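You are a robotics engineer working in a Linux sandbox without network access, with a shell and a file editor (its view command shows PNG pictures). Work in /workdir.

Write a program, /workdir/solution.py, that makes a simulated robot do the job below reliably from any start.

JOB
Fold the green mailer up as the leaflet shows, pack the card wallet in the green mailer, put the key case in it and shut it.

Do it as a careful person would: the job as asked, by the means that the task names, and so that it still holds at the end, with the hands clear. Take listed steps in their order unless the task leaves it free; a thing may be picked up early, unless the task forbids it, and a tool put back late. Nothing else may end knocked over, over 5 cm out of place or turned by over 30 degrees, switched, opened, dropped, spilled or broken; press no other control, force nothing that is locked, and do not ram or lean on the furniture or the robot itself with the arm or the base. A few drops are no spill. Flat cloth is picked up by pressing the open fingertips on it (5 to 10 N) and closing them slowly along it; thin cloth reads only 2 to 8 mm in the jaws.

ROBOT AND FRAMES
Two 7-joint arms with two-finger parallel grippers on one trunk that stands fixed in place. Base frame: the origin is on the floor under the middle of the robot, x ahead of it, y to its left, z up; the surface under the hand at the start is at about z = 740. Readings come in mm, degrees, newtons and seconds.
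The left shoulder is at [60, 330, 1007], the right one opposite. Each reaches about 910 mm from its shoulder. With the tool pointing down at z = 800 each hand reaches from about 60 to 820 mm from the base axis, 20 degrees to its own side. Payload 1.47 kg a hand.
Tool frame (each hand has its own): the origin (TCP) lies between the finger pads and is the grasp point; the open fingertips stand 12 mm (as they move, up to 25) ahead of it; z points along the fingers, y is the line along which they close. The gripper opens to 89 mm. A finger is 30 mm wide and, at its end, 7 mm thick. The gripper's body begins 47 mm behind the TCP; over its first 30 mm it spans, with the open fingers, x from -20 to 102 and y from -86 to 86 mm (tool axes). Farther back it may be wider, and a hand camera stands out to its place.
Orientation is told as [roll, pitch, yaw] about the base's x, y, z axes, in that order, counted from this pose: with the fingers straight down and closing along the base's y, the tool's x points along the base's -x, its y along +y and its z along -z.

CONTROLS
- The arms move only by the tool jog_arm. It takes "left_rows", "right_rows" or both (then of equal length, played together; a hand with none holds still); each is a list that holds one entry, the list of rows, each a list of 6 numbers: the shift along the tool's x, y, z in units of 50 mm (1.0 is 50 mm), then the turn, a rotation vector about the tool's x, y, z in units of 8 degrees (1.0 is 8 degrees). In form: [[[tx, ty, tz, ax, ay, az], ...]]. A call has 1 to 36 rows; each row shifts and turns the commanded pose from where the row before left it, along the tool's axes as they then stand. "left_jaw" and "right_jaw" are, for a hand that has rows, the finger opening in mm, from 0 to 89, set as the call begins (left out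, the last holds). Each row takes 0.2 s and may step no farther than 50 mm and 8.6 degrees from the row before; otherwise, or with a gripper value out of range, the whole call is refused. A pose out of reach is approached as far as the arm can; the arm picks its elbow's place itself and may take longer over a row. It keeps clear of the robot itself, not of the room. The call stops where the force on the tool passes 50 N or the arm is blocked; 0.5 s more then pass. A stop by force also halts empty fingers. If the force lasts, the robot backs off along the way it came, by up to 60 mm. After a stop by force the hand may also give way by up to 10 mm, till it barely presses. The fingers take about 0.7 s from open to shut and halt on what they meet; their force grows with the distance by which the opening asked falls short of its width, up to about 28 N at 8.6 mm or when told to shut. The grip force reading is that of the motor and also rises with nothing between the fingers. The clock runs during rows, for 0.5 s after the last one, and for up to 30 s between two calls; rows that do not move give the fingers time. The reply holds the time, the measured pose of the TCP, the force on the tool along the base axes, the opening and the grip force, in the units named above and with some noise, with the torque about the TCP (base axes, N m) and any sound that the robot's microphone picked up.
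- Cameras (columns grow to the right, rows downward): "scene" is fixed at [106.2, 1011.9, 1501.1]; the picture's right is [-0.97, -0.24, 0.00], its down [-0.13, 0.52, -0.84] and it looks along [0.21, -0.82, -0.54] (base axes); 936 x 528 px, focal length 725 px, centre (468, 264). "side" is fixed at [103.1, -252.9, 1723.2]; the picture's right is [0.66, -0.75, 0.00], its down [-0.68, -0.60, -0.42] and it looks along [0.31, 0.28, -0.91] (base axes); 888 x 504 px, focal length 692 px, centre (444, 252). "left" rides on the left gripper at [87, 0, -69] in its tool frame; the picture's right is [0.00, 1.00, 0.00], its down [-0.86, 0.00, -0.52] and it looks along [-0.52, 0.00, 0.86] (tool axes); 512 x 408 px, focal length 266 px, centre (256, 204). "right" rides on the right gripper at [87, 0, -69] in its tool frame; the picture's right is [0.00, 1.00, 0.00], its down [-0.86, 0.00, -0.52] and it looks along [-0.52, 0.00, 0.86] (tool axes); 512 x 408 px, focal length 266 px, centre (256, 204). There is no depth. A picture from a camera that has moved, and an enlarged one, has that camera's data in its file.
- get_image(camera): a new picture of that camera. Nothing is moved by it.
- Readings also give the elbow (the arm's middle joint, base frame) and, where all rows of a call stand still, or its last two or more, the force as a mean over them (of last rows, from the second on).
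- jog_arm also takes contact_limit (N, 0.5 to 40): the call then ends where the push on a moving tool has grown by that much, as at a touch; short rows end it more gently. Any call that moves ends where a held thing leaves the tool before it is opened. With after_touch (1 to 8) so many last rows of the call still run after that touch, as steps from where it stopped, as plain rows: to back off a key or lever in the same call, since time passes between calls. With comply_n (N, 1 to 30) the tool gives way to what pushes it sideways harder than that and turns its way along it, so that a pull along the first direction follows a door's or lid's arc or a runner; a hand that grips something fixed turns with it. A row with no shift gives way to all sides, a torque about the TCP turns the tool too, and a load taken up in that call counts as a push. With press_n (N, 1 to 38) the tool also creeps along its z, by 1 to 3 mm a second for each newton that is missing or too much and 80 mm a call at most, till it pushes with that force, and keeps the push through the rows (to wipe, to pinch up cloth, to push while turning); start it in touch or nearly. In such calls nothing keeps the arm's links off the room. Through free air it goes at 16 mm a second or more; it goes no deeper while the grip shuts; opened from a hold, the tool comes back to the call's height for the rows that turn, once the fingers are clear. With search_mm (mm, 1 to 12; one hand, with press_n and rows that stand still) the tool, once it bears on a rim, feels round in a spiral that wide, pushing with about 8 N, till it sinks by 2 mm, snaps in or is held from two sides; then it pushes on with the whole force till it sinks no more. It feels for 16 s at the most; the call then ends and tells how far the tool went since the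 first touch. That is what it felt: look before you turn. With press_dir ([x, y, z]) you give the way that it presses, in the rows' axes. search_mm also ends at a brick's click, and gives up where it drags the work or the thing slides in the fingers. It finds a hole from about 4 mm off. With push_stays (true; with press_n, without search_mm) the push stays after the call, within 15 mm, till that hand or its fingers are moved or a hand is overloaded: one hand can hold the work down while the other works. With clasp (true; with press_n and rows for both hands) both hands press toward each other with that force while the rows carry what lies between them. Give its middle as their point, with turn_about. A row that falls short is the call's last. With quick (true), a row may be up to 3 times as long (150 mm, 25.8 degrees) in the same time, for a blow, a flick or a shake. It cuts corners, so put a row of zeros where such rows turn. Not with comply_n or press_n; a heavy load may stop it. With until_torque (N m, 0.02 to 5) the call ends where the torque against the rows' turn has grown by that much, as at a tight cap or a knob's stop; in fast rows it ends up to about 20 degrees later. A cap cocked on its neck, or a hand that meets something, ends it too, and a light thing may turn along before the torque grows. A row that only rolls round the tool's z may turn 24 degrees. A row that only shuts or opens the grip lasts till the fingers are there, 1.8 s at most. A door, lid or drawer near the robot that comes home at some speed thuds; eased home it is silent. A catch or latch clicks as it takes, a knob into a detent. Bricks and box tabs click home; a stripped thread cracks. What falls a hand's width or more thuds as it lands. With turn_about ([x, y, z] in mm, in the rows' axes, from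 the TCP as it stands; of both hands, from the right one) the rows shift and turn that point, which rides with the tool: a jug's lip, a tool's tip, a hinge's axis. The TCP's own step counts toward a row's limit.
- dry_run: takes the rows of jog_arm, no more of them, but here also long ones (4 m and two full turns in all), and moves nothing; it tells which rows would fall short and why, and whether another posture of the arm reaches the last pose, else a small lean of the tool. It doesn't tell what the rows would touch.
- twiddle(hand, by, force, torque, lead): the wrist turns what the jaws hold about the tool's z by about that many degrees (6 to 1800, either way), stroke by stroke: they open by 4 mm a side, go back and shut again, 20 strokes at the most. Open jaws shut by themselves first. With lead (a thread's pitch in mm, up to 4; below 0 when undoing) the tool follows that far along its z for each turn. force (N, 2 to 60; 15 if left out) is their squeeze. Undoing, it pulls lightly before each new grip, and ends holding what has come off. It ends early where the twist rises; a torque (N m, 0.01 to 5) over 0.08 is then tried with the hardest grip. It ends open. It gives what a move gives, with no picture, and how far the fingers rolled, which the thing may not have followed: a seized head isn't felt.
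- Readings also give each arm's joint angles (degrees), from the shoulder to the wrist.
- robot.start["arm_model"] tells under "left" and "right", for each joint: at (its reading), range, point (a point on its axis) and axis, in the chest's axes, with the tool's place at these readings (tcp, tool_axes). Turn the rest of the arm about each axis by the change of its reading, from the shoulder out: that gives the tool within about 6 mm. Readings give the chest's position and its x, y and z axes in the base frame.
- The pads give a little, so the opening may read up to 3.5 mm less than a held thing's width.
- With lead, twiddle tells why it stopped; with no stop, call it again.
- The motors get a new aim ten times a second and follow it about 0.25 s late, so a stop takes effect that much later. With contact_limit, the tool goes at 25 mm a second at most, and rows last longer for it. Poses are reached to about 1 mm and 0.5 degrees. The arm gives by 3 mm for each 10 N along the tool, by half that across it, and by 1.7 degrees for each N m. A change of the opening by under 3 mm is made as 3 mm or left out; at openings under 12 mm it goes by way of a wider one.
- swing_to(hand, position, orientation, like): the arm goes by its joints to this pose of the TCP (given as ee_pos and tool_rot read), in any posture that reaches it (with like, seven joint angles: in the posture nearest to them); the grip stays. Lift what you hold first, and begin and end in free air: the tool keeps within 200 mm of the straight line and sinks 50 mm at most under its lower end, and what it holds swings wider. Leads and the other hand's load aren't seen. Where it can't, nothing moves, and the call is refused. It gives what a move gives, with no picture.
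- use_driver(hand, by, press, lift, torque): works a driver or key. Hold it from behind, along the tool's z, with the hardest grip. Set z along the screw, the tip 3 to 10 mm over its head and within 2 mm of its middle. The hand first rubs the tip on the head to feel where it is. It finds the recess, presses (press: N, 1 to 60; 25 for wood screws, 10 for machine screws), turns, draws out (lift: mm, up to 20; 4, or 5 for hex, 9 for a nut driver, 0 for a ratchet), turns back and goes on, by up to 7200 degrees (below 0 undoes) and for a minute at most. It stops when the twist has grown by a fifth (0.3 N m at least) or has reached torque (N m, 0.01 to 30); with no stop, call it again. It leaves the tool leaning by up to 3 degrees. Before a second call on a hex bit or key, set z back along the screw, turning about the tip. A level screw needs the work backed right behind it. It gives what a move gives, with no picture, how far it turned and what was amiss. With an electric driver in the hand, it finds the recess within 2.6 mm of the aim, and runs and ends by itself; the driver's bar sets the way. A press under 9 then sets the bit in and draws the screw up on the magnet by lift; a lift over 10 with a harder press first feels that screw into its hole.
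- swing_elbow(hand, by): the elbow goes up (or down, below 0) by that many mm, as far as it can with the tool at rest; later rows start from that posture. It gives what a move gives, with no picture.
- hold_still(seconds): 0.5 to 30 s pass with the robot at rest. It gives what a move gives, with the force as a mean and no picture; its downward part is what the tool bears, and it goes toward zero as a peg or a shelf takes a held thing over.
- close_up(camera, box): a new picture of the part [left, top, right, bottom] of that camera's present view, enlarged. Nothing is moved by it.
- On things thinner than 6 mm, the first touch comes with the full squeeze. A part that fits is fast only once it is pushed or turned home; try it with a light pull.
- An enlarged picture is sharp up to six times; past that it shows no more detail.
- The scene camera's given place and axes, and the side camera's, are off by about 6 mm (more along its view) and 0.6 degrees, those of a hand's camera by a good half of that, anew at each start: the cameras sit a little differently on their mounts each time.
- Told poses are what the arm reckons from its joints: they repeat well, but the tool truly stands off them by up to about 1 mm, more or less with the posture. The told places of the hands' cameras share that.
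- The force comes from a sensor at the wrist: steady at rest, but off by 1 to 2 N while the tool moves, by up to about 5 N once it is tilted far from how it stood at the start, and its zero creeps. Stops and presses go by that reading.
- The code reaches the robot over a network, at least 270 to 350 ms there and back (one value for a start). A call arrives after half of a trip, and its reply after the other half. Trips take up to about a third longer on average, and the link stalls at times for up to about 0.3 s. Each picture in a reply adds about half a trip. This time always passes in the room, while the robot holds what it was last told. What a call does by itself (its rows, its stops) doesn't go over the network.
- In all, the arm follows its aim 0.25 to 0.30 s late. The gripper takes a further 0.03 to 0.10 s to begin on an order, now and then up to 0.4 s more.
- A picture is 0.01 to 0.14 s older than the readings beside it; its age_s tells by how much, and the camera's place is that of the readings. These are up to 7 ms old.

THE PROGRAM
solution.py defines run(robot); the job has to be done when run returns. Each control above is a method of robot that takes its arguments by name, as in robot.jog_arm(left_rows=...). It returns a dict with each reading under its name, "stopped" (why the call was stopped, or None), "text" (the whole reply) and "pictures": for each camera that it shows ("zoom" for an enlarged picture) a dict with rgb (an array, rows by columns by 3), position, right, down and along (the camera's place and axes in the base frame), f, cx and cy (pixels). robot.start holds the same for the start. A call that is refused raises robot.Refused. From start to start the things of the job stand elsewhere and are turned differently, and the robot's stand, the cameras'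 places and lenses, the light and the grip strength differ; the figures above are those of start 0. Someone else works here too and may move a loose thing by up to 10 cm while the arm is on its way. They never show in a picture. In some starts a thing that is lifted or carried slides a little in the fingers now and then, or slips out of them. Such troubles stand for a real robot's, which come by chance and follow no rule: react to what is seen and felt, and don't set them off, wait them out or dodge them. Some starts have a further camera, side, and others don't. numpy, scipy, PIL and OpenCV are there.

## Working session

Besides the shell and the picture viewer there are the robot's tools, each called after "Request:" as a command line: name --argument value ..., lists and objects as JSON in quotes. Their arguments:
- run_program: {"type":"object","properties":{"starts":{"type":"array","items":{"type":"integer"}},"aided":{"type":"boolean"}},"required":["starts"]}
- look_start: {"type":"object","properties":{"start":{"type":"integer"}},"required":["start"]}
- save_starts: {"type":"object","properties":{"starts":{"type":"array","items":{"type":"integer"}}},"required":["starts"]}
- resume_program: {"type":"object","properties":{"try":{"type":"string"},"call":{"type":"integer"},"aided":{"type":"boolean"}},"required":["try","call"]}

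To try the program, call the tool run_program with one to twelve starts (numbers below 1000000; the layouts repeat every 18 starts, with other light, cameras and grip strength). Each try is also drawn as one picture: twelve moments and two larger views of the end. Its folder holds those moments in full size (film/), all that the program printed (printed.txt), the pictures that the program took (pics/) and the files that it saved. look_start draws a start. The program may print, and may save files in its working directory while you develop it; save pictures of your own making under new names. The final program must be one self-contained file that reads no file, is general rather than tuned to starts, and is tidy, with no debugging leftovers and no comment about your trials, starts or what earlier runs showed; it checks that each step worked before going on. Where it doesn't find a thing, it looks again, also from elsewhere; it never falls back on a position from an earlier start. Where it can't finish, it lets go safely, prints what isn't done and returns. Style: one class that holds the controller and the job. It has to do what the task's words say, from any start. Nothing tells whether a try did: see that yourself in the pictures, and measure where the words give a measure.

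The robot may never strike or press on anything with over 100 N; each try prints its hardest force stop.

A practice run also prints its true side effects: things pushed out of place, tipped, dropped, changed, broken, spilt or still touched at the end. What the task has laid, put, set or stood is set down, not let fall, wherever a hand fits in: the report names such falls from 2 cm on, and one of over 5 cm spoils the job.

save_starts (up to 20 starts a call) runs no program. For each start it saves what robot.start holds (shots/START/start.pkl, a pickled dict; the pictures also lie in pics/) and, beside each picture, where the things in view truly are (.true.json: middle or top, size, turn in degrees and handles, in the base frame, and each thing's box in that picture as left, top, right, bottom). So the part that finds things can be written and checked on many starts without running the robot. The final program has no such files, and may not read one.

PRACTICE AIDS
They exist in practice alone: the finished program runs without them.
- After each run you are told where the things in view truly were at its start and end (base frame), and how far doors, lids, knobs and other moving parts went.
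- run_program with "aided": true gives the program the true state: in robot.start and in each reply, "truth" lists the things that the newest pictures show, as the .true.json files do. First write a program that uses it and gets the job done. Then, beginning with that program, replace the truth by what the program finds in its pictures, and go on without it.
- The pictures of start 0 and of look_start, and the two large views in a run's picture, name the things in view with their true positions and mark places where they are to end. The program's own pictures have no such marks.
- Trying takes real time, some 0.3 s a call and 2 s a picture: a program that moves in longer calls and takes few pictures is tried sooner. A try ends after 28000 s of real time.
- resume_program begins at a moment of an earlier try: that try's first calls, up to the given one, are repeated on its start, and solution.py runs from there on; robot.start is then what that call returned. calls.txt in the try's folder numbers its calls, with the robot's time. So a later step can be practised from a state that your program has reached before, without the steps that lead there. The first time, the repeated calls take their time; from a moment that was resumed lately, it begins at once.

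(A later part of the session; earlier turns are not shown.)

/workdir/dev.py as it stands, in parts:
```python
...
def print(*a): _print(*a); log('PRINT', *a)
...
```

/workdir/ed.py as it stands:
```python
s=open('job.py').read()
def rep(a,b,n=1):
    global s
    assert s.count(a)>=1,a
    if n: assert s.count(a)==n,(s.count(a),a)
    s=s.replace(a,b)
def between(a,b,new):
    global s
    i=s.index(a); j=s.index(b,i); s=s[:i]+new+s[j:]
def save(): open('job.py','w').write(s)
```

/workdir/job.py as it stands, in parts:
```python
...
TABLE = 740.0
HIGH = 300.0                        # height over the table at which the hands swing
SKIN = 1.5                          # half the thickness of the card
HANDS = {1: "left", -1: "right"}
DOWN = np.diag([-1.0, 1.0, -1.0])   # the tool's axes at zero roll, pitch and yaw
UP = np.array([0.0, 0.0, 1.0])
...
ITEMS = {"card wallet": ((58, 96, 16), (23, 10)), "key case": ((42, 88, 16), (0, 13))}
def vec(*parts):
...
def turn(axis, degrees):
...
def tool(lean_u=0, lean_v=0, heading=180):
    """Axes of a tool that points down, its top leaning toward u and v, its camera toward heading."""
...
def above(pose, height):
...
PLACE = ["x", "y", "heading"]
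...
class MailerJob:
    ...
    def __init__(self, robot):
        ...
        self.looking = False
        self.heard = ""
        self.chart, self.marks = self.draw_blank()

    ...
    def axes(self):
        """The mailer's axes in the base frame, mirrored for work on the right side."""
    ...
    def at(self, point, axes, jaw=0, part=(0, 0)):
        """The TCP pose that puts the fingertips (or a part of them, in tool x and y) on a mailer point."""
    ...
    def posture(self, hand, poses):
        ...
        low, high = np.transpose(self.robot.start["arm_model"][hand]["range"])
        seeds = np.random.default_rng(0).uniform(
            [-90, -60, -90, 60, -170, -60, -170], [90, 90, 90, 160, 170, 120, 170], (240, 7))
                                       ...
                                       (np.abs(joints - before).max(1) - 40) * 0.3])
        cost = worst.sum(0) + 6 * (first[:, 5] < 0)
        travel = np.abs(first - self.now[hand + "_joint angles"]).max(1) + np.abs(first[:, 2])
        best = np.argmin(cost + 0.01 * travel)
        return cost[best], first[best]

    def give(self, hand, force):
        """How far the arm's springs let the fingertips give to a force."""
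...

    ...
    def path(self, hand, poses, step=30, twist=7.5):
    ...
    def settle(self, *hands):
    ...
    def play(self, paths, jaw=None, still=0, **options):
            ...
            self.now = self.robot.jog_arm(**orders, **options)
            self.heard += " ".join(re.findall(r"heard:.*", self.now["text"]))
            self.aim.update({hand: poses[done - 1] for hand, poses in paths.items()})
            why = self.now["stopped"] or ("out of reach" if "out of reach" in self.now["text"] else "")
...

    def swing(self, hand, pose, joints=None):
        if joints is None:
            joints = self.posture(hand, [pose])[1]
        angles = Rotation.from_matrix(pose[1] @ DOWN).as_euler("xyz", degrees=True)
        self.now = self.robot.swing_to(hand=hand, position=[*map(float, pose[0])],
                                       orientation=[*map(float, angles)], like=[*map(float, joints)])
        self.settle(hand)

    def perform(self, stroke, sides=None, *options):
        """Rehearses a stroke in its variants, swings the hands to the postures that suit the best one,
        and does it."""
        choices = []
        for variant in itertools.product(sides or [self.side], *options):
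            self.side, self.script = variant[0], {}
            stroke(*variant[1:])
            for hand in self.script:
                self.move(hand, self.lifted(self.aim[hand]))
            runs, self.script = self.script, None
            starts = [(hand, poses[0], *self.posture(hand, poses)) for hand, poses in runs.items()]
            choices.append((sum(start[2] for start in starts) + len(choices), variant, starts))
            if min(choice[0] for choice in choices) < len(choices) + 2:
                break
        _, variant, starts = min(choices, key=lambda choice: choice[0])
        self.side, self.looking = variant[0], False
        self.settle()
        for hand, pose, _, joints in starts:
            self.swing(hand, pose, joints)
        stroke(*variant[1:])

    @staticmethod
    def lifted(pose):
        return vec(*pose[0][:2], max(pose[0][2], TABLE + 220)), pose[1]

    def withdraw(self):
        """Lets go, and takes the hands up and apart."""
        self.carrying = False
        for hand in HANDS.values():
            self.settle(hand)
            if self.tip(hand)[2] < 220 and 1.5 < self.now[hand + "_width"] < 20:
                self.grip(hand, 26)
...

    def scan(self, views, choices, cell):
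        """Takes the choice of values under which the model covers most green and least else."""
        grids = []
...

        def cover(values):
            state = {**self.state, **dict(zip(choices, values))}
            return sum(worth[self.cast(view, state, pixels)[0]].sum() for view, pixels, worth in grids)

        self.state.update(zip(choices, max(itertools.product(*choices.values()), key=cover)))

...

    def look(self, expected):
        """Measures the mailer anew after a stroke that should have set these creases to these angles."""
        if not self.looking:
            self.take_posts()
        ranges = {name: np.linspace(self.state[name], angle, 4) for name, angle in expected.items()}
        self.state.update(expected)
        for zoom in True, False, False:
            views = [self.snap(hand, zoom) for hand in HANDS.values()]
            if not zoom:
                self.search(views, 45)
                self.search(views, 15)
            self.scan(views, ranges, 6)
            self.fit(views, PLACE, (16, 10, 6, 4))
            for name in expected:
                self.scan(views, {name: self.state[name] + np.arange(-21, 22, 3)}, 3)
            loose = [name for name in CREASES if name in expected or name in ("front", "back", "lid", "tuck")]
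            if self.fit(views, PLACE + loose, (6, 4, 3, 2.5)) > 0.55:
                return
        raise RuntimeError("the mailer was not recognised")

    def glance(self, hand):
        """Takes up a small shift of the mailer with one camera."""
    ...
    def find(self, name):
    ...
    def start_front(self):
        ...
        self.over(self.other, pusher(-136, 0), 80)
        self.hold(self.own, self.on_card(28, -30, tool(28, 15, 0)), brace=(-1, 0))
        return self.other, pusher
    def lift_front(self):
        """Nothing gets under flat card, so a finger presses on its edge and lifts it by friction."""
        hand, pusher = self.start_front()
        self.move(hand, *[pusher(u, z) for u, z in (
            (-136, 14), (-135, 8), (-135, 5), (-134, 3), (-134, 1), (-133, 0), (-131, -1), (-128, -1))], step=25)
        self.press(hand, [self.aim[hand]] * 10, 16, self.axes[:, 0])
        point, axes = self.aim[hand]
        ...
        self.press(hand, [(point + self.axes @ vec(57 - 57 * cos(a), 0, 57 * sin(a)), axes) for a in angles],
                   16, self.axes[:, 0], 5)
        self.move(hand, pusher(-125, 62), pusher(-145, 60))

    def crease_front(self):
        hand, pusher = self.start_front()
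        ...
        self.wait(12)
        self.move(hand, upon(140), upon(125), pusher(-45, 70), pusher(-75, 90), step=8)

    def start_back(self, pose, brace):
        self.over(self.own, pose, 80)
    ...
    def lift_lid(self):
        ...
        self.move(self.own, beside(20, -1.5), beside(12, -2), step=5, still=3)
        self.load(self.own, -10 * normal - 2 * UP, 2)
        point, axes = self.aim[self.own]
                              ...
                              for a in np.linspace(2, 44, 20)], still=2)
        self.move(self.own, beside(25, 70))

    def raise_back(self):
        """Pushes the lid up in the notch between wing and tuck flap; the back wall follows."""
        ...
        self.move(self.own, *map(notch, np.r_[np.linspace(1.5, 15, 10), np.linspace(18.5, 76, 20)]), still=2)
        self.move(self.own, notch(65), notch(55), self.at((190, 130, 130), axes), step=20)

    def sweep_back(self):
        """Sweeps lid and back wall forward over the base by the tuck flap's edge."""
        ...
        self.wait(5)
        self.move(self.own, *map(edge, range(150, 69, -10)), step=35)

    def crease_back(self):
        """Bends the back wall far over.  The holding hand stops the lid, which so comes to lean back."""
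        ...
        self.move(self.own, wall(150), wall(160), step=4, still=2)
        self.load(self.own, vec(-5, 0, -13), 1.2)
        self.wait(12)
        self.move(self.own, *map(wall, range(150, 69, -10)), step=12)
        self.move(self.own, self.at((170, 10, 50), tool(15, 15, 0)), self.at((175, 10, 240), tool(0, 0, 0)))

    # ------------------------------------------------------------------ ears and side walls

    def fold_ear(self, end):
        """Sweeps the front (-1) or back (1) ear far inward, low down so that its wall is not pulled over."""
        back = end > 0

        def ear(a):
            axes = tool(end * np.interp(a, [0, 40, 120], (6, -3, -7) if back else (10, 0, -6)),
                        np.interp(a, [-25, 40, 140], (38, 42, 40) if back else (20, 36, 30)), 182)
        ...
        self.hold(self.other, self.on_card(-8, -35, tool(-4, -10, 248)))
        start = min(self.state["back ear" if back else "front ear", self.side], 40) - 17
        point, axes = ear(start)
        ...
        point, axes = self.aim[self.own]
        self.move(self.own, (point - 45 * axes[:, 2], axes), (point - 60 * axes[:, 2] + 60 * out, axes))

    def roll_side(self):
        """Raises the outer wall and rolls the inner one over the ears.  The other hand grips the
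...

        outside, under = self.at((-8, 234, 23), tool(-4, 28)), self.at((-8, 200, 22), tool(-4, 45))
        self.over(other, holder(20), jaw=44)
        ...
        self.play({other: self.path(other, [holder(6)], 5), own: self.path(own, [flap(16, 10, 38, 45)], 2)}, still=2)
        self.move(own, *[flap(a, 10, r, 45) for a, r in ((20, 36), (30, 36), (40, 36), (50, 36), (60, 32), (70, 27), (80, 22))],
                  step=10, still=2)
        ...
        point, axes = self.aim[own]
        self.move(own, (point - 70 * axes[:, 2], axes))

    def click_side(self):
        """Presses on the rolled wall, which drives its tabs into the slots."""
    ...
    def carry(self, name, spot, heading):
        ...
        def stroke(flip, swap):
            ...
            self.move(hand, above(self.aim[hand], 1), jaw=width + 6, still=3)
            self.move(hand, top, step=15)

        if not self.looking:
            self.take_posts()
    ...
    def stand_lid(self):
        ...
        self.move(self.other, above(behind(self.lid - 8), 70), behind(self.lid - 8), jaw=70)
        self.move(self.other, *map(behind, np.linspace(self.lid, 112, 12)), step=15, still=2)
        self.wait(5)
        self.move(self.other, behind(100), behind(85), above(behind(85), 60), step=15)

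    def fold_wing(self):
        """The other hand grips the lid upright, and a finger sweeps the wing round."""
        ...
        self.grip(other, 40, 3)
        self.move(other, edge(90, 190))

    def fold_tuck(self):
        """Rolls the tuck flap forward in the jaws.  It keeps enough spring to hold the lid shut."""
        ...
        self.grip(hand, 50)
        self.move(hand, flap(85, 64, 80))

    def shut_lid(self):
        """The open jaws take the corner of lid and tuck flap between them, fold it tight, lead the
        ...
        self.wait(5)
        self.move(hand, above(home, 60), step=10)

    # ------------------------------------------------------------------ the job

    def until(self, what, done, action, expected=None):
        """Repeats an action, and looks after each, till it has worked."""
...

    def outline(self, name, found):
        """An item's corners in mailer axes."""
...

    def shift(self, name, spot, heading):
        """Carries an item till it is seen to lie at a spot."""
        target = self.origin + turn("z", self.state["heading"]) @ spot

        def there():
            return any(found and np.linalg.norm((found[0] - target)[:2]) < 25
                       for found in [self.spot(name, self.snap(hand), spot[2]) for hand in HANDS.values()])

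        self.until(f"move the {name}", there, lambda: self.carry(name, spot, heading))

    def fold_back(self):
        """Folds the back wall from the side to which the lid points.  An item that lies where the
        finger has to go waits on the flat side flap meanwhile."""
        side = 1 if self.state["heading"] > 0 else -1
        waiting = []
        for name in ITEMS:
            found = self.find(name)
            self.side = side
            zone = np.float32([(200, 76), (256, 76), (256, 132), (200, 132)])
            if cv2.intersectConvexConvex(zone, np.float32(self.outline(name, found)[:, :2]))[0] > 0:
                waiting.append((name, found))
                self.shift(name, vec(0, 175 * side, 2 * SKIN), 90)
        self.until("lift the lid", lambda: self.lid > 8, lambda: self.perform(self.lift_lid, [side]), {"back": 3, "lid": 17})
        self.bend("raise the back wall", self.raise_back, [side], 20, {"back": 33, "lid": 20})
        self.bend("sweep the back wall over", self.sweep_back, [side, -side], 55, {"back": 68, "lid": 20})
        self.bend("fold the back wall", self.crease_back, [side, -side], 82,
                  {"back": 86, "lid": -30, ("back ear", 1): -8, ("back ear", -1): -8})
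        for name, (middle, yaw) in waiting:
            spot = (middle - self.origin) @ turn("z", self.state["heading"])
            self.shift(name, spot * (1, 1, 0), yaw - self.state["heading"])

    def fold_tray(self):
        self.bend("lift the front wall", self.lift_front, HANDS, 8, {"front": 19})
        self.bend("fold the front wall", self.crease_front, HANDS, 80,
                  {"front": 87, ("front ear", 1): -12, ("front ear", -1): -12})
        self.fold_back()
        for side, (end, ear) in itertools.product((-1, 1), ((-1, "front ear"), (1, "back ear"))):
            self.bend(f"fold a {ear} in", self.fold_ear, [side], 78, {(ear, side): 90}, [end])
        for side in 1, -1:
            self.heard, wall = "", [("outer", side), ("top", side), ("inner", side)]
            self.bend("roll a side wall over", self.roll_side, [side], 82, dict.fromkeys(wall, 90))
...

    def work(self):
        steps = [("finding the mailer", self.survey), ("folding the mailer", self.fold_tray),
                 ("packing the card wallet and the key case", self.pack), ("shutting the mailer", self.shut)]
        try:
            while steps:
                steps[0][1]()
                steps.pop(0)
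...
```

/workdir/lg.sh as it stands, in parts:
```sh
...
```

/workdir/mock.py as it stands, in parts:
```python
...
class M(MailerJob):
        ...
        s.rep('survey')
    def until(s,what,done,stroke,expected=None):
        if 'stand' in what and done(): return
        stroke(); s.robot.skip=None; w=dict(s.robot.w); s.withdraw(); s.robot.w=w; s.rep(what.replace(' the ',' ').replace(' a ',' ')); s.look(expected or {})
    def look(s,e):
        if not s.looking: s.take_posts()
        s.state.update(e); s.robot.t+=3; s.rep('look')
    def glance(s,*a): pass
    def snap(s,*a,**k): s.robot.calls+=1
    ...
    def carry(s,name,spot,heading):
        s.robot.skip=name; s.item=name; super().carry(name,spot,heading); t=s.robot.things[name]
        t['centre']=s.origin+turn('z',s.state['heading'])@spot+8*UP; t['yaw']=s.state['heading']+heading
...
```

```bash
cd /workdir && python3 - <<'E'
exec(open('ed.py').read())
rep('''        self.heard = ""
        self.chart''','''        self.clicks = 0
        self.tries = 0              # how often the present stroke has been tried before
        self.expected = {}          # the angles at which it should leave the creases
        self.random = np.random.default_rng(0)
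        self.chart''')
rep('seeds = np.random.default_rng(0).uniform(','seeds = self.random.uniform(')
between('        cost = worst.sum(0)','    def give(','''        cost = worst.sum(0) + 6 * (first[:, 5] < 0)
        contortion = np.abs(first[:, [2, 4]]).sum(1) + 4 * (-30 - first[:, 1]).clip(0)
        best = np.argmin(cost + 0.015 * contortion)
        return cost[best], first[best]

''')
rep('''            self.heard += " ".join(re.findall(r"heard:.*", self.now["text"]))
''','''            self.clicks += "".join(re.findall("heard:.*", self.now["text"])).count("click")
''')
between('    def swing(self','    @staticmethod\n    def lifted','''    def swing(self, hand, pose, joints=None):
        """Goes by the joints to a pose in free air; if there is no direct way, by the starting posture."""
        def go(point, axes, like):
            angles = Rotation.from_matrix(axes @ DOWN).as_euler("xyz", degrees=True)
            self.now = self.robot.swing_to(hand=hand, position=[*map(float, point)],
                                           orientation=[*map(float, angles)], like=[*map(float, like)])
            self.settle(hand)

        if joints is None:
            joints = self.posture(hand, [pose])[1]
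        try:
            go(*pose, joints)
        except self.robot.Refused:
            aside = vec(400, 330 if hand == "left" else -330, TABLE + HIGH + 40), DOWN
            go(*aside, self.posture(hand, [aside])[1])
            go(*pose, joints)

    def perform(self, stroke, sides, *options):
        """Rehearses a stroke in its variants, swings the hands to the postures that suit the best one,
        and does it.  A stroke returns the angles at which it should leave the creases."""
        choices, state = [], dict(self.state)
        for variant in itertools.product(sides, *options):
            self.side, self.script = variant[0], {}
            expected = stroke(*variant[1:]) or {}
            for hand in self.script:
                self.move(hand, self.lifted(self.aim[hand]))
            runs, self.script, self.state = self.script, None, dict(state)
            starts = [(hand, poses[0], *self.posture(hand, poses)) for hand, poses in runs.items()]
            choices.append((sum(start[2] for start in starts) + len(choices), variant, starts, expected))
            if min(choice[0] for choice in choices) < len(choices) + 2:
                break
        _, variant, starts, self.expected = min(choices, key=lambda choice: choice[0])
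        self.side, self.looking = variant[0], False
        self.settle()
        for hand, pose, _, joints in starts:
            self.swing(hand, pose, joints)
        stroke(*variant[1:])

''')
between('    def look(self','    def glance(','''    def look(self, expected):
        """Measures the mailer anew after a stroke that should have set these creases to these angles."""
        if not self.looking:
            self.take_posts()
        before, angles = (vec(*[state[name] for name in expected]) for state in (self.state, expected))
        plain = [name for name in expected if name[0] not in ("top", "inner")]
        self.state.update(expected)
        for zoom in True, False, False:
            views = [self.snap(hand, zoom) for hand in HANDS.values()]
            if not zoom:
                self.search(views, 45)
                self.search(views, 15)
            self.scan(views, list(expected), np.linspace(angles, before, 5), 6)
            self.fit(views, PLACE, (16, 10, 6, 4))
            for name in plain:
                self.scan(views, [name], self.state[name] + np.arange(-21, 22, 3)[:, None], 3)
            if self.fit(views, PLACE + list({*plain, "front", "back", "lid"}), (6, 4, 3, 2.5)) > 0.5:
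                return
        raise RuntimeError("the mailer was not recognised")

''')
rep('''    def scan(self, views, choices, cell):
        """Takes the choice of values under which the model covers most green and least else."""''','''    def scan(self, views, names, choices, cell):
        """Gives these creases the choice of angles under which the model covers most green and least else."""''')
rep('dict(zip(choices, values))}','dict(zip(names, values))}')
rep('self.state.update(zip(choices, max(itertools.product(*choices.values()), key=cover)))','self.state.update(zip(names, max(choices, key=cover)))')
rep('''        self.hold(self.own, self.on_card(28, -30, tool(28, 15, 0)), brace=(-1, 0))''','''        self.hold(self.own, self.on_card(28, -30, tool(28, 15, 0)), 33, (-1, 0))''')
rep('''        hand, pusher = self.start_front()
        self.move(hand, *[pusher(u, z) for u, z in (''','''        (hand, pusher), force = self.start_front(), 19 + 2 * self.tries
        self.move(hand, *[pusher(u, z) for u, z in (''')
rep('* 10, 16, self.axes','* 10, force, self.axes'); rep('                   16, self.axes[:, 0], 5)','                   force, self.axes[:, 0], 5)')
rep('''        self.move(hand, pusher(-125, 62), pusher(-145, 60))
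''','''        self.move(hand, pusher(-125, 62), pusher(-145, 60))
        return {"front": 20}
''')
rep('''pusher(-45, 70), pusher(-75, 90), step=8)
''','''pusher(-45, 70), pusher(-75, 90), step=8)
        return {"front": 87, ("front ear", 1): -12, ("front ear", -1): -12}
''')
rep('self.load(self.own, -10 * normal - 2 * UP, 2)','self.load(self.own, -(10 + 1.5 * self.tries) * normal - 2 * UP, 2)')
rep('''        self.move(self.own, beside(25, 70))
''','''        self.move(self.own, beside(25, 70))
        return {"back": 1, "lid": 14}
''')
rep('''self.at((190, 130, 130), axes), step=20)
''','''self.at((190, 130, 130), axes), step=20)
        return {"back": 30, "lid": 21}
''')
rep('''range(150, 69, -10)), step=35)
''','''range(150, 69, -10)), step=35)
        return {"back": 67, "lid": 24}
''')
rep('vec(-5, 0, -13), 1.2)','vec(-7, 0, -17), 1.2)')
rep('''self.at((175, 10, 240), tool(0, 0, 0)))
''','''self.at((175, 10, 240), tool(0, 0, 0)))
        return {"back": 85, "lid": -28, ("back ear", 1): -13, ("back ear", -1): -13}
''')
rep('''        back = end > 0

        def ear(a):''','''        back = end > 0
        name = "back ear" if back else "front ear", self.side

        def ear(a):''')
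rep('''min(self.state["back ear" if back else "front ear", self.side], 40)''','min(self.state[name], 40)')
rep('''(point - 60 * axes[:, 2] + 60 * out, axes))
''','''(point - 60 * axes[:, 2] + 60 * out, axes))
        return {name: 90}
''')
between('        outside, under = ','        self.move(own, *[flap(a, 10','''        first = self.state["outer", -self.side] < 45
        self.over(other, holder(20), jaw=44)
        self.move(other, holder(20))
        if first:                   # dragging the ears down squares their walls
            self.grip(other, 0, 5)
            self.move(other, holder(2), step=3, still=2)
            self.move(other, holder(7), step=3)
            self.grip(other, 14)
        else:
            self.move(other, holder(7))
        self.pinch(other, "the opposite side", 1.5, 13)
        self.move(other, holder(48), step=8)
        if not first:               # turns the mailer to face the robot, on the ground that the blank took up
            point = self.origin + self.axes[:, 0] * np.clip(400 - self.state["x"], 0, 80)
            self.state.update(x=point[0], y=point[1], heading=0)
            self.move(other, holder(48), step=8)
        outside = self.at((-8, 234, 26), tool(-4, 35))
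        self.over(own, outside, 100)
        self.move(own, outside, self.at((-8, 200, 25), tool(-4, 45)), step=15, still=2)
        self.play({other: self.path(other, [holder(6)], 5), own: self.path(own, [flap(16, 10, 38, 45)], 2)}, still=2)
''')
rep('''        self.move(own, (point - 70 * axes[:, 2], axes))
''','''        self.move(own, (point - 70 * axes[:, 2], axes))
        return {"front": 89, "back": 88, **{(name, self.side): 90 for name in ("outer", "top", "inner")}}
''')
rep('''            self.move(hand, top, step=15)
''','''            self.move(hand, top, step=15)
            return {"lid": self.state["lid"]}
''')
rep('''above(behind(85), 60), step=15)
''','''above(behind(85), 60), step=15)
        return {"lid": 0}
''')
rep('np.linspace(self.lid, 112, 12)','np.linspace(self.lid, 112 + 8 * self.tries, 12)')
rep('''        self.move(other, edge(90, 190))
''','''        self.move(other, edge(90, 190))
        return {("wing", self.side): 88, "lid": 0}
''')
rep('''        self.move(hand, flap(85, 64, 80))
''','''        self.move(hand, flap(85, 64, 80))
        return {"tuck": 62, "lid": -6}
''')
rep('''        self.move(hand, above(home, 60), step=10)
''','''        self.move(hand, above(home, 60), step=10)
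        return {"lid": 91, "tuck": 89}
''')
between('    def until(self','    def outline(','''    def pursue(self, what, choose):
        """Does the action that choose() names and looks at what came of it, till none is needed."""
        done = []
        while action := choose():
            self.tries, self.expected = done.count(action), {}
            if self.tries > 3:
                raise RuntimeError(f"could not {what}")
            done.append(action)
            try:
                action[0](*action[1:])
            except (RuntimeError, self.robot.Refused) as trouble:
                print(f"while trying to {what}: {trouble}")
            self.withdraw()
            self.look(self.expected)

''')
between('    def shift(self','    def work(','''    def shift(self, name, spot, heading):
        """Carries an item till it is seen to lie at a spot."""
        target = self.origin + turn("z", self.state["heading"]) @ spot

        def choose():
            seen = filter(None, (self.spot(name, self.snap(hand), spot[2]) for hand in HANDS.values()))
            if not any(np.linalg.norm((middle - target)[:2]) < 25 for middle, _ in seen):
                return self.carry, name, tuple(spot), heading

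        self.pursue(f"move the {name}", choose)

    def fold_front(self):
        def choose():
            if self.state["front"] < 80:
                return self.perform, self.lift_front if self.state["front"] < 10 else self.crease_front, HANDS

        self.pursue("fold the front wall", choose)

    def fold_back(self):
        """Folds the back wall from the side to which the lid points.  An item that lies where the
        finger has to go waits on the flat side flap meanwhile."""
        side = 1 if self.state["heading"] > 0 else -1

        def choose():
            if self.state["back"] < 20:
                return self.perform, self.lift_lid if self.lid < 8 else self.raise_back, [side]
            if self.state["back"] < 78:
                swept = self.state["back"] > 55 and self.state["lid"] > 5
                return self.perform, self.crease_back if swept else self.sweep_back, [side, -side]

        waiting = []
        for name in ITEMS:
            found, self.side = self.find(name), side
            zone = np.float32([(200, 76), (256, 76), (256, 132), (200, 132)])
            if cv2.intersectConvexConvex(zone, np.float32(self.outline(name, found)[:, :2]))[0] > 0:
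                waiting.append((name, found))
                self.shift(name, vec(0, 175 * side, 2 * SKIN), 90)
        self.pursue("fold the back wall", choose)
        for name, (middle, yaw) in waiting:
            spot = (middle - self.origin) @ turn("z", self.state["heading"])
            self.shift(name, spot * (1, 1, 0), yaw - self.state["heading"])

    def fold_ears(self):
        def choose():
            for side, (end, name) in itertools.product(HANDS, ((-1, "front ear"), (1, "back ear"))):
                if self.state[name, side] < 78:
                    return self.perform, self.fold_ear, [side], [end]

        self.pursue("fold the ears in", choose)

    def fold_sides(self):
        """Begins with the side that is turned away from the robot."""
        def choose():
            if self.state["outer", side] < 82:
                return self.perform, self.roll_side, [side]
            self.state.update({("top", side): 90, ("inner", side): 90})
            if self.clicks < 2:
                return self.perform, self.click_side, [side]

        for side in (-1, 1) if self.state["heading"] > 0 else (1, -1):
            self.clicks = 0
            self.pursue("roll a side wall over and click it home", choose)

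    def pack(self):
        def choose():
            if not self.lies_within(name, (0, 0), (57, 87), floor):
                return self.carry, name, (0, 0, floor), 0

        floor = 2 * SKIN
        for name, ((*_, thick), _) in ITEMS.items():
            self.pursue(f"pack the {name}", choose)
            floor += thick

    def shut(self):
        def choose():
            wings = [side for side in (-1, 1) if self.state["wing", side] < 80]
            if self.lid > 176 and self.state["tuck"] > 78:
                return None
            if self.lid < 72:
                return self.perform, self.stand_lid, HANDS
            if wings:
                return self.perform, self.fold_wing, wings[:1]
            return self.perform, self.fold_tuck if self.state["tuck"] < 48 else self.shut_lid, HANDS

        self.pursue("shut the lid", choose)

''')
between('        steps = [("finding','        try:\n            while steps','''        steps = [("finding the mailer", self.survey), ("the front wall", self.fold_front),
                 ("the back wall", self.fold_back), ("the ears", self.fold_ears), ("the side walls", self.fold_sides),
                 ("packing the card wallet and the key case", self.pack), ("shutting the mailer", self.shut)]
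''')
save()
m=open('mock.py').read()
i=m.index('    def until('); j=m.index('    def look(')
m=m[:i]+'''    def withdraw(s):
        s.robot.skip=None; w=dict(s.robot.w); super().withdraw(); s.robot.w=w; s.rep(s.last)
    def perform(s,stroke,*a): s.last=stroke.__name__; super().perform(stroke,*a)
'''+m[j:]
m=m.replace("s.robot.skip=name;","s.robot.skip=name; s.last='carry';").replace("'until'","'pursue'")
open('mock.py','w').write(m)
E
OMP_NUM_THREADS=1 python3 mock.py 2>&1 | grep -v ^done | sed 's/stroke-1: card wallet:3//'
```

```text
0 th0 x391 y-23 t979 calls350 cpu14 | 
1 th0 x396 y-65 t983 calls350 cpu14 | fold_ear-1: room3(r5@[828]) cost20 | 
2 th0 x395 y-8 t974 calls348 cpu14 | 
3 th0 x398 y-48 t973 calls349 cpu14 | 
4 th0 x394 y66 t974 calls349 cpu13 | crease_front+1: hands4 arms115 | 
5 th0 x435 y107 t982 calls350 cpu13 | 
6 th0 x398 y-1 t984 calls350 cpu15 | fold_ear+1: cost17 | 
7 th0 x451 y-2 t1050 calls388 cpu15 | roll_side-1: room3(r7@[366]) cost18 | 
8 th0 x399 y-16 t973 calls349 cpu14 | fold_ear-1: room3(r5@[828]) cost19 | 
9 th0 x400 y-14 t977 calls349 cpu14 | 
10 th0 x397 y10 t980 calls350 cpu14 | 
11 th0 x400 y17 t971 calls348 cpu14 | 
12 th0 x391 y-39 t977 calls349 cpu13 | fold_ear-1: room3(r5@[828]) cost20 | 
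13 th0 x447 y29 t974 calls349 cpu13 | 
14 th0 x418 y-25 t975 calls349 cpu13 | crease_back-1: hands3 | 
15 th0 x395 y-32 t971 calls348 cpu13 | 
16 th0 x433 y20 t975 calls349 cpu13 | crease_back-1: hands4 | 
17 th0 x478 y4 t1057 calls388 cpu14 | roll_side-1: room3(r7@[878]) | 
```

```bash
cd /workdir
python3 mk.py
```

```text
(no output)
```

Request:
run_program --starts '[0,17,4]' --aided true

```text
start 0: the program ran to its end; ended at 1017 s after 401 calls; force stops 1, the hardest at 50 N; side effects: none; picture: runs/050_start0/film.png
truly, at the start (base frame, mm): green mailer middle [333.0, -56.0, 741.0], turned -60.0 degrees; card wallet middle [410.0, 237.0, 748.0], turned 119.0 degrees; green mailer inside top [337.0, -54.0, 743.0], turned -60.0 degrees; key case middle [569.0, -315.0, 748.0], turned -119.0 degrees; green mailer left lid wing middle [426.0, 114.0, 741.0], turned to 0.0 degrees (shut 90.0, open 0.0); green mailer left back ear middle [349.0, 81.0, 741.0], turned to 0.0 degrees (shut 90.0, open 0.0); green mailer lid middle [476.0, 26.0, 741.0], turned to -0.0 degrees (shut 90.0, open 0.0); green mailer tuck flap middle [543.0, 65.0, 741.0], turned to -0.0 degrees (shut 90.0, open 0.0); green mailer right inner wall middle [425.0, -215.0, 741.0], turned to 0.0 degrees (shut 90.0, open 0.0); thread reel middle [510.0, 315.0, 764.0], turned -90.0 degrees; green mailer back wall middle [405.0, -14.0, 741.0], turned to -0.0 degrees (shut 90.0, open 0.0); green mailer right wall top middle [409.0, -188.0, 741.0], turned to 0.0 degrees (shut 90.0, open 0.0); leather jaw cover middle [415.0, 325.0, 751.0], turned -102.0 degrees; green mailer right outer wall middle [393.0, -160.0, 741.0], turned to -0.0 degrees (shut 90.0, open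 0.0); green mailer left outer wall middle [274.0, 49.0, 741.0], turned to -0.0 degrees (shut 90.0, open 0.0); green mailer left wall top middle [257.0, 77.0, 741.0], turned to 0.0 degrees (shut 90.0, open 0.0)
truly, at the end (base frame, mm): green mailer middle [398.0, -12.0, 741.0], turned -91.0 degrees; card wallet middle [401.0, -11.0, 751.0], turned -3.0 degrees; green mailer inside top [402.0, -12.0, 743.0], turned -91.0 degrees; key case middle [569.0, -315.0, 748.0], turned -119.0 degrees; green mailer right lid wing middle [488.0, -114.0, 838.0], turned to -0.3 degrees (shut 90.0, open 0.0); green mailer left lid wing middle [491.0, 87.0, 837.0], turned to -6.1 degrees (shut 90.0, open 0.0); green mailer right wall top middle [397.0, -100.0, 799.0], turned to 91.7 degrees (shut 90.0, open 0.0); green mailer left wall top middle [398.0, 76.0, 800.0], turned to 88.7 degrees (shut 90.0, open 0.0); green mailer tuck flap middle [541.0, -14.0, 895.0], turned to 1.0 degrees (shut 90.0, open 0.0); green mailer lid middle [488.0, -13.0, 838.0], turned to -42.2 degrees (shut 90.0, open 0.0); green mailer right outer wall middle [397.0, -103.0, 771.0], turned to 89.5 degrees (shut 90.0, open 0.0); green mailer left outer wall middle [398.0, 79.0, 771.0], turned to 89.5 degrees (shut 90.0, open 0.0); green mailer right inner wall middle [397.0, -96.0, 771.0], turned to 87.6 degrees (shut 90.0, open 0.0); green mailer right front ear middle [367.0, -99.0, 769.0], turned to 89.5 degrees (shut 90.0, open 0.0); green mailer left inner wall middle [398.0, 72.0, 771.0], turned to 90.6 degrees (shut 90.0, open 0.0); green mailer left front ear middle [368.0, 76.0, 769.0], turned to 89.5 degrees (shut 90.0, open 0.0)
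truly, parts that move: green mailer left lid wing turns from 90 (shut) to 0 (open) degrees: 0 at the start, -7.1 to 12.1 on the way, -6.1 at the end; green mailer left back ear turns from 90 (shut) to 0 (open) degrees: 0 at the start, -36.3 to 149.6 on the way, 89.5 at the end; green mailer lid turns from 90 (shut) to 0 (open) degrees: -0 at the start, -61.1 to 43.3 on the way, -42.2 at the end; green mailer tuck flap turns from 90 (shut) to 0 (open) degrees: -0 at the start, -0 to 1.7 on the way, 1 at the end; green mailer right inner wall turns from 90 (shut) to 0 (open) degrees: 0 at the start, 0 to 109.6 on the way, 87.6 at the end; green mailer back wall turns from 90 (shut) to 0 (open) degrees: -0 at the start, -0 to 148.8 on the way, 89.2 at the end; green mailer right wall top turns from 90 (shut) to 0 (open) degrees: 0 at the start, -0.4 to 97.4 on the way, 91.7 at the end; green mailer right outer wall turns from 90 (shut) to 0 (open) degrees: -0 at the start, -0 to 90.4 on the way, 89.5 at the end
while trying to fold the front wall: stopped in row 14 (left hand): the force on the tool passed its limit at 50 N (the readings are from after the stop); the commanded pose is now the measured one
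while trying to pack the key case: the key case was not found
while trying to pack the key case: the key case was not found
while trying to pack the key case: the key case was not found
while trying to pack the key case: the key case was not found
could not pack the key case; not done: packing the card wallet and the key case, shutting the mailer

start 17: the program ran to its end; ended at 1499 s after 545 calls; force stops 0; side effects: none; picture: runs/050_start17/film.png
truly, at the start (base frame, mm): green mailer middle [478.0, 4.0, 741.0], turned -53.0 degrees; card wallet middle [590.0, 270.0, 748.0], turned 20.0 degrees; green mailer inside top [481.0, 7.0, 743.0], turned -53.0 degrees; key case middle [545.0, -246.0, 748.0], turned 28.0 degrees; green mailer right front ear middle [480.0, -134.0, 741.0], turned to -0.0 degrees (shut 90.0, open 0.0); green mailer right outer wall middle [550.0, -92.0, 741.0], turned to -0.0 degrees (shut 90.0, open 0.0); green mailer right wall top middle [570.0, -117.0, 741.0], turned to 0.0 degrees (shut 90.0, open 0.0); green mailer left back ear middle [476.0, 142.0, 741.0], turned to 0.0 degrees (shut 90.0, open 0.0); green mailer front wall middle [412.0, -46.0, 741.0], turned to 0.0 degrees (shut 90.0, open 0.0); green mailer left wall top middle [386.0, 126.0, 741.0], turned to 0.0 degrees (shut 90.0, open 0.0); green mailer left inner wall middle [367.0, 151.0, 741.0], turned to 0.0 degrees (shut 90.0, open 0.0); green mailer right inner wall middle [589.0, -143.0, 741.0], turned to 0.0 degrees (shut 90.0, open 0.0); green mailer left outer wall middle [405.0, 100.0, 741.0], turned to -0.0 degrees (shut 90.0, open 0.0); green mailer left lid wing middle [549.0, 184.0, 741.0], turned to 0.0 degrees (shut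 90.0, open 0.0); green mailer right back ear middle [610.0, -35.0, 741.0], turned to 0.0 degrees (shut 90.0, open 0.0); green mailer left front ear middle [346.0, 44.0, 741.0], turned to -0.0 degrees (shut 90.0, open 0.0)
truly, at the end (base frame, mm): green mailer middle [474.0, 9.0, 741.0], turned -93.0 degrees; card wallet middle [475.0, 12.0, 751.0], turned -3.0 degrees; green mailer inside top [478.0, 9.0, 743.0], turned -93.0 degrees; key case middle [477.0, 9.0, 767.0], turned 180.0 degrees; green mailer right wall top middle [470.0, -79.0, 800.0], turned to 85.8 degrees (shut 90.0, open 0.0); green mailer left wall top middle [478.0, 96.0, 799.0], turned to 91.4 degrees (shut 90.0, open 0.0); green mailer right lid wing middle [471.0, -70.0, 776.0], turned to 91.7 degrees (shut 90.0, open 0.0); green mailer left lid wing middle [479.0, 88.0, 776.0], turned to 89.1 degrees (shut 90.0, open 0.0); green mailer right outer wall middle [470.0, -82.0, 771.0], turned to 89.5 degrees (shut 90.0, open 0.0); green mailer right inner wall middle [470.0, -75.0, 772.0], turned to 93.5 degrees (shut 90.0, open 0.0); green mailer left outer wall middle [478.0, 100.0, 771.0], turned to 89.5 degrees (shut 90.0, open 0.0); green mailer left front ear middle [448.0, 98.0, 769.0], turned to 89.5 degrees (shut 90.0, open 0.0); green mailer right front ear middle [440.0, -77.0, 769.0], turned to 89.5 degrees (shut 90.0, open 0.0); green mailer left inner wall middle [478.0, 93.0, 771.0], turned to 87.9 degrees (shut 90.0, open 0.0); green mailer right back ear middle [500.0, -80.0, 769.0], turned to 89.5 degrees (shut 90.0, open 0.0); green mailer lid middle [475.0, 9.0, 797.0], turned to 91.5 degrees (shut 90.0, open 0.0)
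truly, parts that move: green mailer right front ear turns from 90 (shut) to 0 (open) degrees: -0 at the start, -26.4 to 152.7 on the way, 89.5 at the end; green mailer right outer wall turns from 90 (shut) to 0 (open) degrees: -0 at the start, -0 to 90.4 on the way, 89.5 at the end; green mailer right wall top turns from 90 (shut) to 0 (open) degrees: 0 at the start, -0.3 to 94.4 on the way, 85.8 at the end; green mailer left back ear turns from 90 (shut) to 0 (open) degrees: 0 at the start, -27.9 to 150.2 on the way, 89.5 at the end; green mailer front wall turns from 90 (shut) to 0 (open) degrees: 0 at the start, 0 to 145.8 on the way, 89.4 at the end; green mailer left wall top turns from 90 (shut) to 0 (open) degrees: 0 at the start, -0.1 to 99.3 on the way, 91.4 at the end; green mailer left inner wall turns from 90 (shut) to 0 (open) degrees: 0 at the start, 0 to 109.5 on the way, 87.9 at the end; green mailer right inner wall turns from 90 (shut) to 0 (open) degrees: 0 at the start, 0 to 109.6 on the way, 93.5 at the end
while trying to shut the lid: it found no way there; nothing moved
while trying to shut the lid: it found no way there; nothing moved
while trying to shut the lid: it found no way there; nothing moved
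could not shut the lid; not done: shutting the mailer

start 4: the program ran to its end; ended at 748 s after 265 calls; force stops 0; side effects: none; picture: runs/050_start4/film.png
truly, at the start (base frame, mm): green mailer middle [361.0, 86.0, 741.0], turned -121.0 degrees; card wallet middle [323.0, 343.0, 748.0], turned -179.0 degrees; green mailer inside top [364.0, 84.0, 743.0], turned -121.0 degrees; key case middle [548.0, -201.0, 748.0], turned -126.0 degrees; green mailer right lid wing middle [450.0, -85.0, 741.0], turned to 0.0 degrees (shut 90.0, open 0.0); green mailer right back ear middle [374.0, -51.0, 741.0], turned to 0.0 degrees (shut 90.0, open 0.0); green mailer lid middle [502.0, 1.0, 741.0], turned to -0.0 degrees (shut 90.0, open 0.0); green mailer tuck flap middle [568.0, -39.0, 741.0], turned to -0.0 degrees (shut 90.0, open 0.0); green mailer back wall middle [432.0, 43.0, 741.0], turned to -0.0 degrees (shut 90.0, open 0.0); green mailer right outer wall middle [299.0, -17.0, 741.0], turned to -0.0 degrees (shut 90.0, open 0.0); green mailer right wall top middle [282.0, -45.0, 741.0], turned to 0.0 degrees (shut 90.0, open 0.0); green mailer left front ear middle [348.0, 223.0, 741.0], turned to -0.0 degrees (shut 90.0, open 0.0); green mailer right inner wall middle [266.0, -72.0, 741.0], turned to 0.0 degrees (shut 90.0, open 0.0); green mailer left wall top middle [439.0, 217.0, 741.0], turned to 0.0 degrees (shut 90.0, open 0.0); green mailer left inner wall middle [456.0, 244.0, 741.0], turned to 0.0 degrees (shut 90.0, open 0.0); green mailer left outer wall middle [423.0, 189.0, 741.0], turned to -0.0 degrees (shut 90.0, open 0.0)
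truly, at the end (base frame, mm): green mailer middle [347.0, 69.0, 789.0], turned -88.0 degrees; card wallet middle [323.0, 343.0, 748.0], turned -179.0 degrees; green mailer inside top [350.0, 69.0, 786.0], turned -88.0 degrees; key case middle [548.0, -201.0, 748.0], turned -126.0 degrees; green mailer left front ear middle [355.0, 157.0, 829.0], turned to 89.5 degrees (shut 90.0, open 0.0); green mailer right front ear middle [361.0, -19.0, 829.0], turned to 88.4 degrees (shut 90.0, open 0.0); green mailer right inner wall middle [408.0, -31.0, 818.0], turned to 76.4 degrees (shut 90.0, open 0.0); green mailer left wall top middle [396.0, 159.0, 815.0], turned to 90.1 degrees (shut 90.0, open 0.0); green mailer right wall top middle [395.0, -57.0, 811.0], turned to 27.4 degrees (shut 90.0, open 0.0); green mailer front wall middle [348.0, 69.0, 850.0], turned to 89.0 degrees (shut 90.0, open 0.0); green mailer left outer wall middle [370.0, 161.0, 802.0], turned to 89.5 degrees (shut 90.0, open 0.0); green mailer left inner wall middle [370.0, 154.0, 802.0], turned to 89.1 degrees (shut 90.0, open 0.0); green mailer right outer wall middle [371.0, -39.0, 799.0], turned to 51.8 degrees (shut 90.0, open 0.0); green mailer left back ear middle [383.0, 158.0, 774.0], turned to 89.5 degrees (shut 90.0, open 0.0); green mailer right back ear middle [390.0, -18.0, 774.0], turned to 88.1 degrees (shut 90.0, open 0.0); green mailer left lid wing middle [472.0, 174.0, 753.0], turned to -10.2 degrees (shut 90.0, open 0.0)
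truly, parts that move: green mailer right lid wing turns from 90 (shut) to 0 (open) degrees: 0 at the start, -14.7 to 13.3 on the way, -10.9 at the end; green mailer right back ear turns from 90 (shut) to 0 (open) degrees: 0 at the start, -44.7 to 151.1 on the way, 88.1 at the end; green mailer lid turns from 90 (shut) to 0 (open) degrees: -0 at the start, -63.8 to 50 on the way, -36.4 at the end; green mailer tuck flap turns from 90 (shut) to 0 (open) degrees: -0 at the start, -0 to 2 on the way, 1 at the end; green mailer back wall turns from 90 (shut) to 0 (open) degrees: -0 at the start, -0 to 150.9 on the way, 88.4 at the end; green mailer right outer wall turns from 90 (shut) to 0 (open) degrees: -0 at the start, -14 to 90.5 on the way, 51.8 at the end; green mailer right wall top turns from 90 (shut) to 0 (open) degrees: 0 at the start, 0 to 57.6 on the way, 27.4 at the end; green mailer left front ear turns from 90 (shut) to 0 (open) degrees: -0 at the start, -27.5 to 153.4 on the way, 89.5 at the end
the mailer was not recognised; not done: the side walls, packing the card wallet and the key case, shutting the mailer
```

```bash
cd /workdir
W=135 ./lg.sh 050_start17 '^==|^##|REFUSED|PRINT|reach|real' | sed -E 's/ [lr][fb]e[-0-9\/]+//g; s/: \[[^]]*\]//' | sed -n '/^## roll_side/,$p' | cut -c1-150
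```

```text
## roll_side ([-1],)
== look @270 err[-0.1 1.2 -0.2] F89 B84 L-34 ro89 rt90/76 ri90/103 share0.81
## click_side ([-1],)
== look @281 err[0.7 1.4 0.7] F89 B88 L-34 ro89 rt90/86 ri90/93 share0.83
## roll_side ([1],)
== look @310 err[3.1 1.3 0.2] F85/89 B91/88 L-35/-34 lo89 lt90/78 li90/101 ro89 rt90/86 ri9
## click_side ([1],)
== look @321 err[1.9 0.8 0 ] F87/89 B91/89 L-35/-34 lo89 lt90 li90/88 ro89 rt90/86 ri90/94 s
## stroke ([1], [90, -90], (90, -90))
== glance @331 err[1.4 2.3 -0.7] F87/89 B91/89 L-35/-34 lo89 lt90 li90/88 ro89 rt90/86 ri
== look @341 err[1 1 -0] F87/89 B91 L-34 lo89 lt90 li90/88 ro89 rt90/86 ri90/94 share0.64
## stroke ([-1], [90, -90], (90, -90))
== glance @354 err[3.3 0.3 1.9] F87/89 B91 L-34 lo89 lt90 li90/88 ro89 rt90/86 ri90/94 shar
== look @364 err[4.5 0.6 0.1] F84/89 B94/89 L-37/-34 lo89 lt90 li90/88 ro89 rt90/86 ri90/9
## stand_lid ({1: 'left', -1: 'right'},)
== look @381 err[-0.1 0.5 -0.6] F89 B88/91 L8/4 lw0/-13 lo89 lt90 li90/88 ro89 rt90/86 ri9
## fold_wing ([-1],)
== look @400 err[0.1 0.8 0.2] F89 B90 lw0/-13 lo89 lt90 li90/88 rw91 ro89 rt90/86 ri90/94 
## fold_wing ([1],)
== look @419 err[0.5 0.8 -0.3] F89 B91 lw88 lo89 lt90 li90/88 rw91 ro89 rt90/86 ri90/94 sh
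## fold_tuck ({1: 'left', -1: 'right'},)
== look @440 err[0 0.2 -0 ] F89 B91 L-8 T61 lw88 lo89 lt90 li90/88 rw91 ro89 rt90/86 ri90/94 
## shut_lid ({1: 'left', -1: 'right'},)
== look @466 err[1 0.6 0.3] F88 B93/91 L112/91 T68/88 lw88 lo89 lt90 li90/88 rw91 ro89 rt90/
## shut_lid ({1: 'left', -1: 'right'},)
== look @492 err[-0.3 0.3 0.2] F90 B91 L123/92 T58/88 lw88 lo89 lt90 li90/88 rw91 ro89 rt9
## shut_lid ({1: 'left', -1: 'right'},)
== look @518 err[0.1 0.3 0.3] F89 B92 L120/92 T46/88 lw88 lo89 lt90 li90/88 rw91 ro89 rt90
## fold_tuck ({1: 'left', -1: 'right'},)
520 swing_to REFUSED it found no way there; nothing moved {'hand': 'left', 'position',
522 swing_to REFUSED it found no way there; nothing moved {'hand': 'left', 'position',
PRINT while trying to shut the lid: it found no way there; nothing moved
== look @527 err[-0.1 0.3 0.3] F89 B92 L123/92 T46/88 lw88 lo89 lt90 li90/88 rw91 ro89 rt9
## fold_tuck ({1: 'left', -1: 'right'},)
529 swing_to REFUSED it found no way there; nothing moved {'hand': 'left', 'position'
531 swing_to REFUSED it found no way there; nothing moved {'hand': 'left', 'position'
PRINT while trying to shut the lid: it found no way there; nothing moved
== look @536 err[0.5 0.4 0.3] F89 B92 L123/92 T40/88 lw88 lo89 lt90 li90/88 rw91 ro89 rt90
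## fold_tuck ({1: 'left', -1: 'right'},)
538 swing_to REFUSED it found no way there; nothing moved {'hand': 'left', 'position', '
540 swing_to REFUSED it found no way there; nothing moved {'hand': 'left', 'position', '
PRINT while trying to shut the lid: it found no way there; nothing moved
== look @545 err[0.3 0.1 0.2] F89 B92 L135/92 T40/88 lw88 lo89 lt90 li90/88 rw91 ro89 rt90
PRINT could not shut the lid; not done: shutting the mailer
real 2010 from 14:06:16
```

```bash
cd /workdir && W=250 ./lg.sh 050_start4 '^==|^##|REFUSED|PRINT|reach|real' | sed -E 's/ [lr][fb]e[-0-9\/]+//g; s/: \[[^]]*\]//' | tail -n 16 | cut -c1-130;  W=250 ./lg.sh 050_start4 . | tac | sed '/^## roll_side/q' | tac | sed -E 's/ [lr][fb]e[-0-9\/]+//g; s/jog_a t[0-9]+//' | cut -c1-140 | head -32
```

```text
## fold_ear ([1], [-1])
== look @139 err[-0.8 0.1 0 ] F79 B85 L-29 share0.88
## fold_ear ([1], [1])
== look @156 err[0.1 0.5 0.6] F79 B77 L-37 lw0/-10 share0.88
## fold_ear ([-1], [-1])
== look @173 err[-0.7 0.3 0.8] F79 B77 L-37 lw0/-10 share0.86
## fold_ear ([-1], [1])
== look @190 err[-1 0.3 0.5] F79 B76 L-36 lw0/-10 rw0/-12 share0.82
## roll_side ([1],)
== look @221 err[0.5 -0.7 0 ] F88 B87 L-36 lw0/-10 lo90 lt90/79 li90/100 rw0/-12 share0.81
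## click_side ([1],)
== look @232 err[0.5 -0.9 0.1] F88 B88 L-37 lw0/-10 lo90 lt90/93 li90/87 rw0/-12 share0.81
## roll_side ([-1],)
== look @265 err[30.6 -16.6 0 ] F86/89 B103/88 L-34/-36 lw0/-10 lo90 lt90 li90 rw0/-11 ro78/52 rt68/27 ri68/76 share0.23
PRINT the mailer was not recognised; not done: the side walls, packing the card wallet and the key case, shutting the mailer
real 1095 from 14:06:19
## roll_side ([-1],)
233 swing t673 l[-39.9 -161.3 275.4]F[-0 0 0]w0 |
234 swing t678 r[156.3 207.9 280.7]F[-0 -0 0]w24 |
235  l[0.7 -86.7 176.1]F[-1 -0 1]w44 |
236  l[0.7 -87.2 21.2]F[-0 0 1]w44 |
237  l[0.9 -87.5 7.7]F[-1 0 1]w44 |
238  l[0.4 -87.5 6.4]F[-0 0 1]w9 |
239  l[0.9 -87.9 47.7]F[-0 0 -0]w9 |
240  l[0.7 -87.6 47.2]F[-0 0 -0]w9 |
241  r[-9.3 234.4 78.8]F[-0 -0 1]w0 |
242  r[-7.5 203 24.7]F[-1 10 2]w0 | ro-14 rt16 ri25 box[0 -5]0
243  l[1.4 -89.8 6.3]F[-2 -5 6]w9 r[-7.5 192.6 31.7]F[-0 4 3]w0 | ro-0 rt13 ri38
244  r[-9 106.4 83.5]F[-0 1 2]w0 | ro48 rt18 ri66
245  r[-8.2 123.6 66.2]F[-1 1 2]w48 | rt16 ri68
246  r[-8.6 71.8 30.2]F[0 -1 1]w49 | ro85 rt14 ri119
247  r[-8.8 69.6 13.5]F[0 1 0]w49 | ro87 rt10 ri121
248  r[-8.9 74.3 12.7]F[0 -1 -1]w38 | ro89 ri134
249  r[-8.7 79 13.4]F[0 -2 -1]w29 | rt19 ri137
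250  r[-9.1 83.2 13 ]F[0 -3 -1]w21 | rt35 ri130
251  r[-8.9 87.3 12.9]F[-0 -3 -1]w13 | rt49 ri126
252  r[-8.9 87.9 13.1]F[-0 0 -2]w9 | rt58 ri122
253  r[-8.5 87 13.2]F[-0 -1 -1]w24 | rt46
254  l[1.2 -87.5 4.9]F[-0 0 1]w24 | rt42 ri120 box[-1 6]1
255  r[-18.8 86.5 82.4]F[0 0 -0]w24 | ro80 rt29 ri94 box[-4 6]-1
256  l[-0.5 -161.3 274.7]F[-0 0 0]w24 r[-18.7 159.5 275.2]F[0 -0 -0]w24 | ro52 rt27 ri76 box[-47 -6]2
257 swing t735 l[-30.7 -137.1 292.6]F[0 0 0]w24 | box[-47 -6]2
258 swing t738 r[-31 136.3 292.4]F[-0 -0 0]w24 | box[-47 -6]2
259 hold_ t740 | box[-47 -6]2
260 close t0 | box[-47 -6]2
261 close t0 | box[-47 -6]2
262 get_i t0 | box[-29 -4]0
263 get_i t0 | box[-29 -4]0
```

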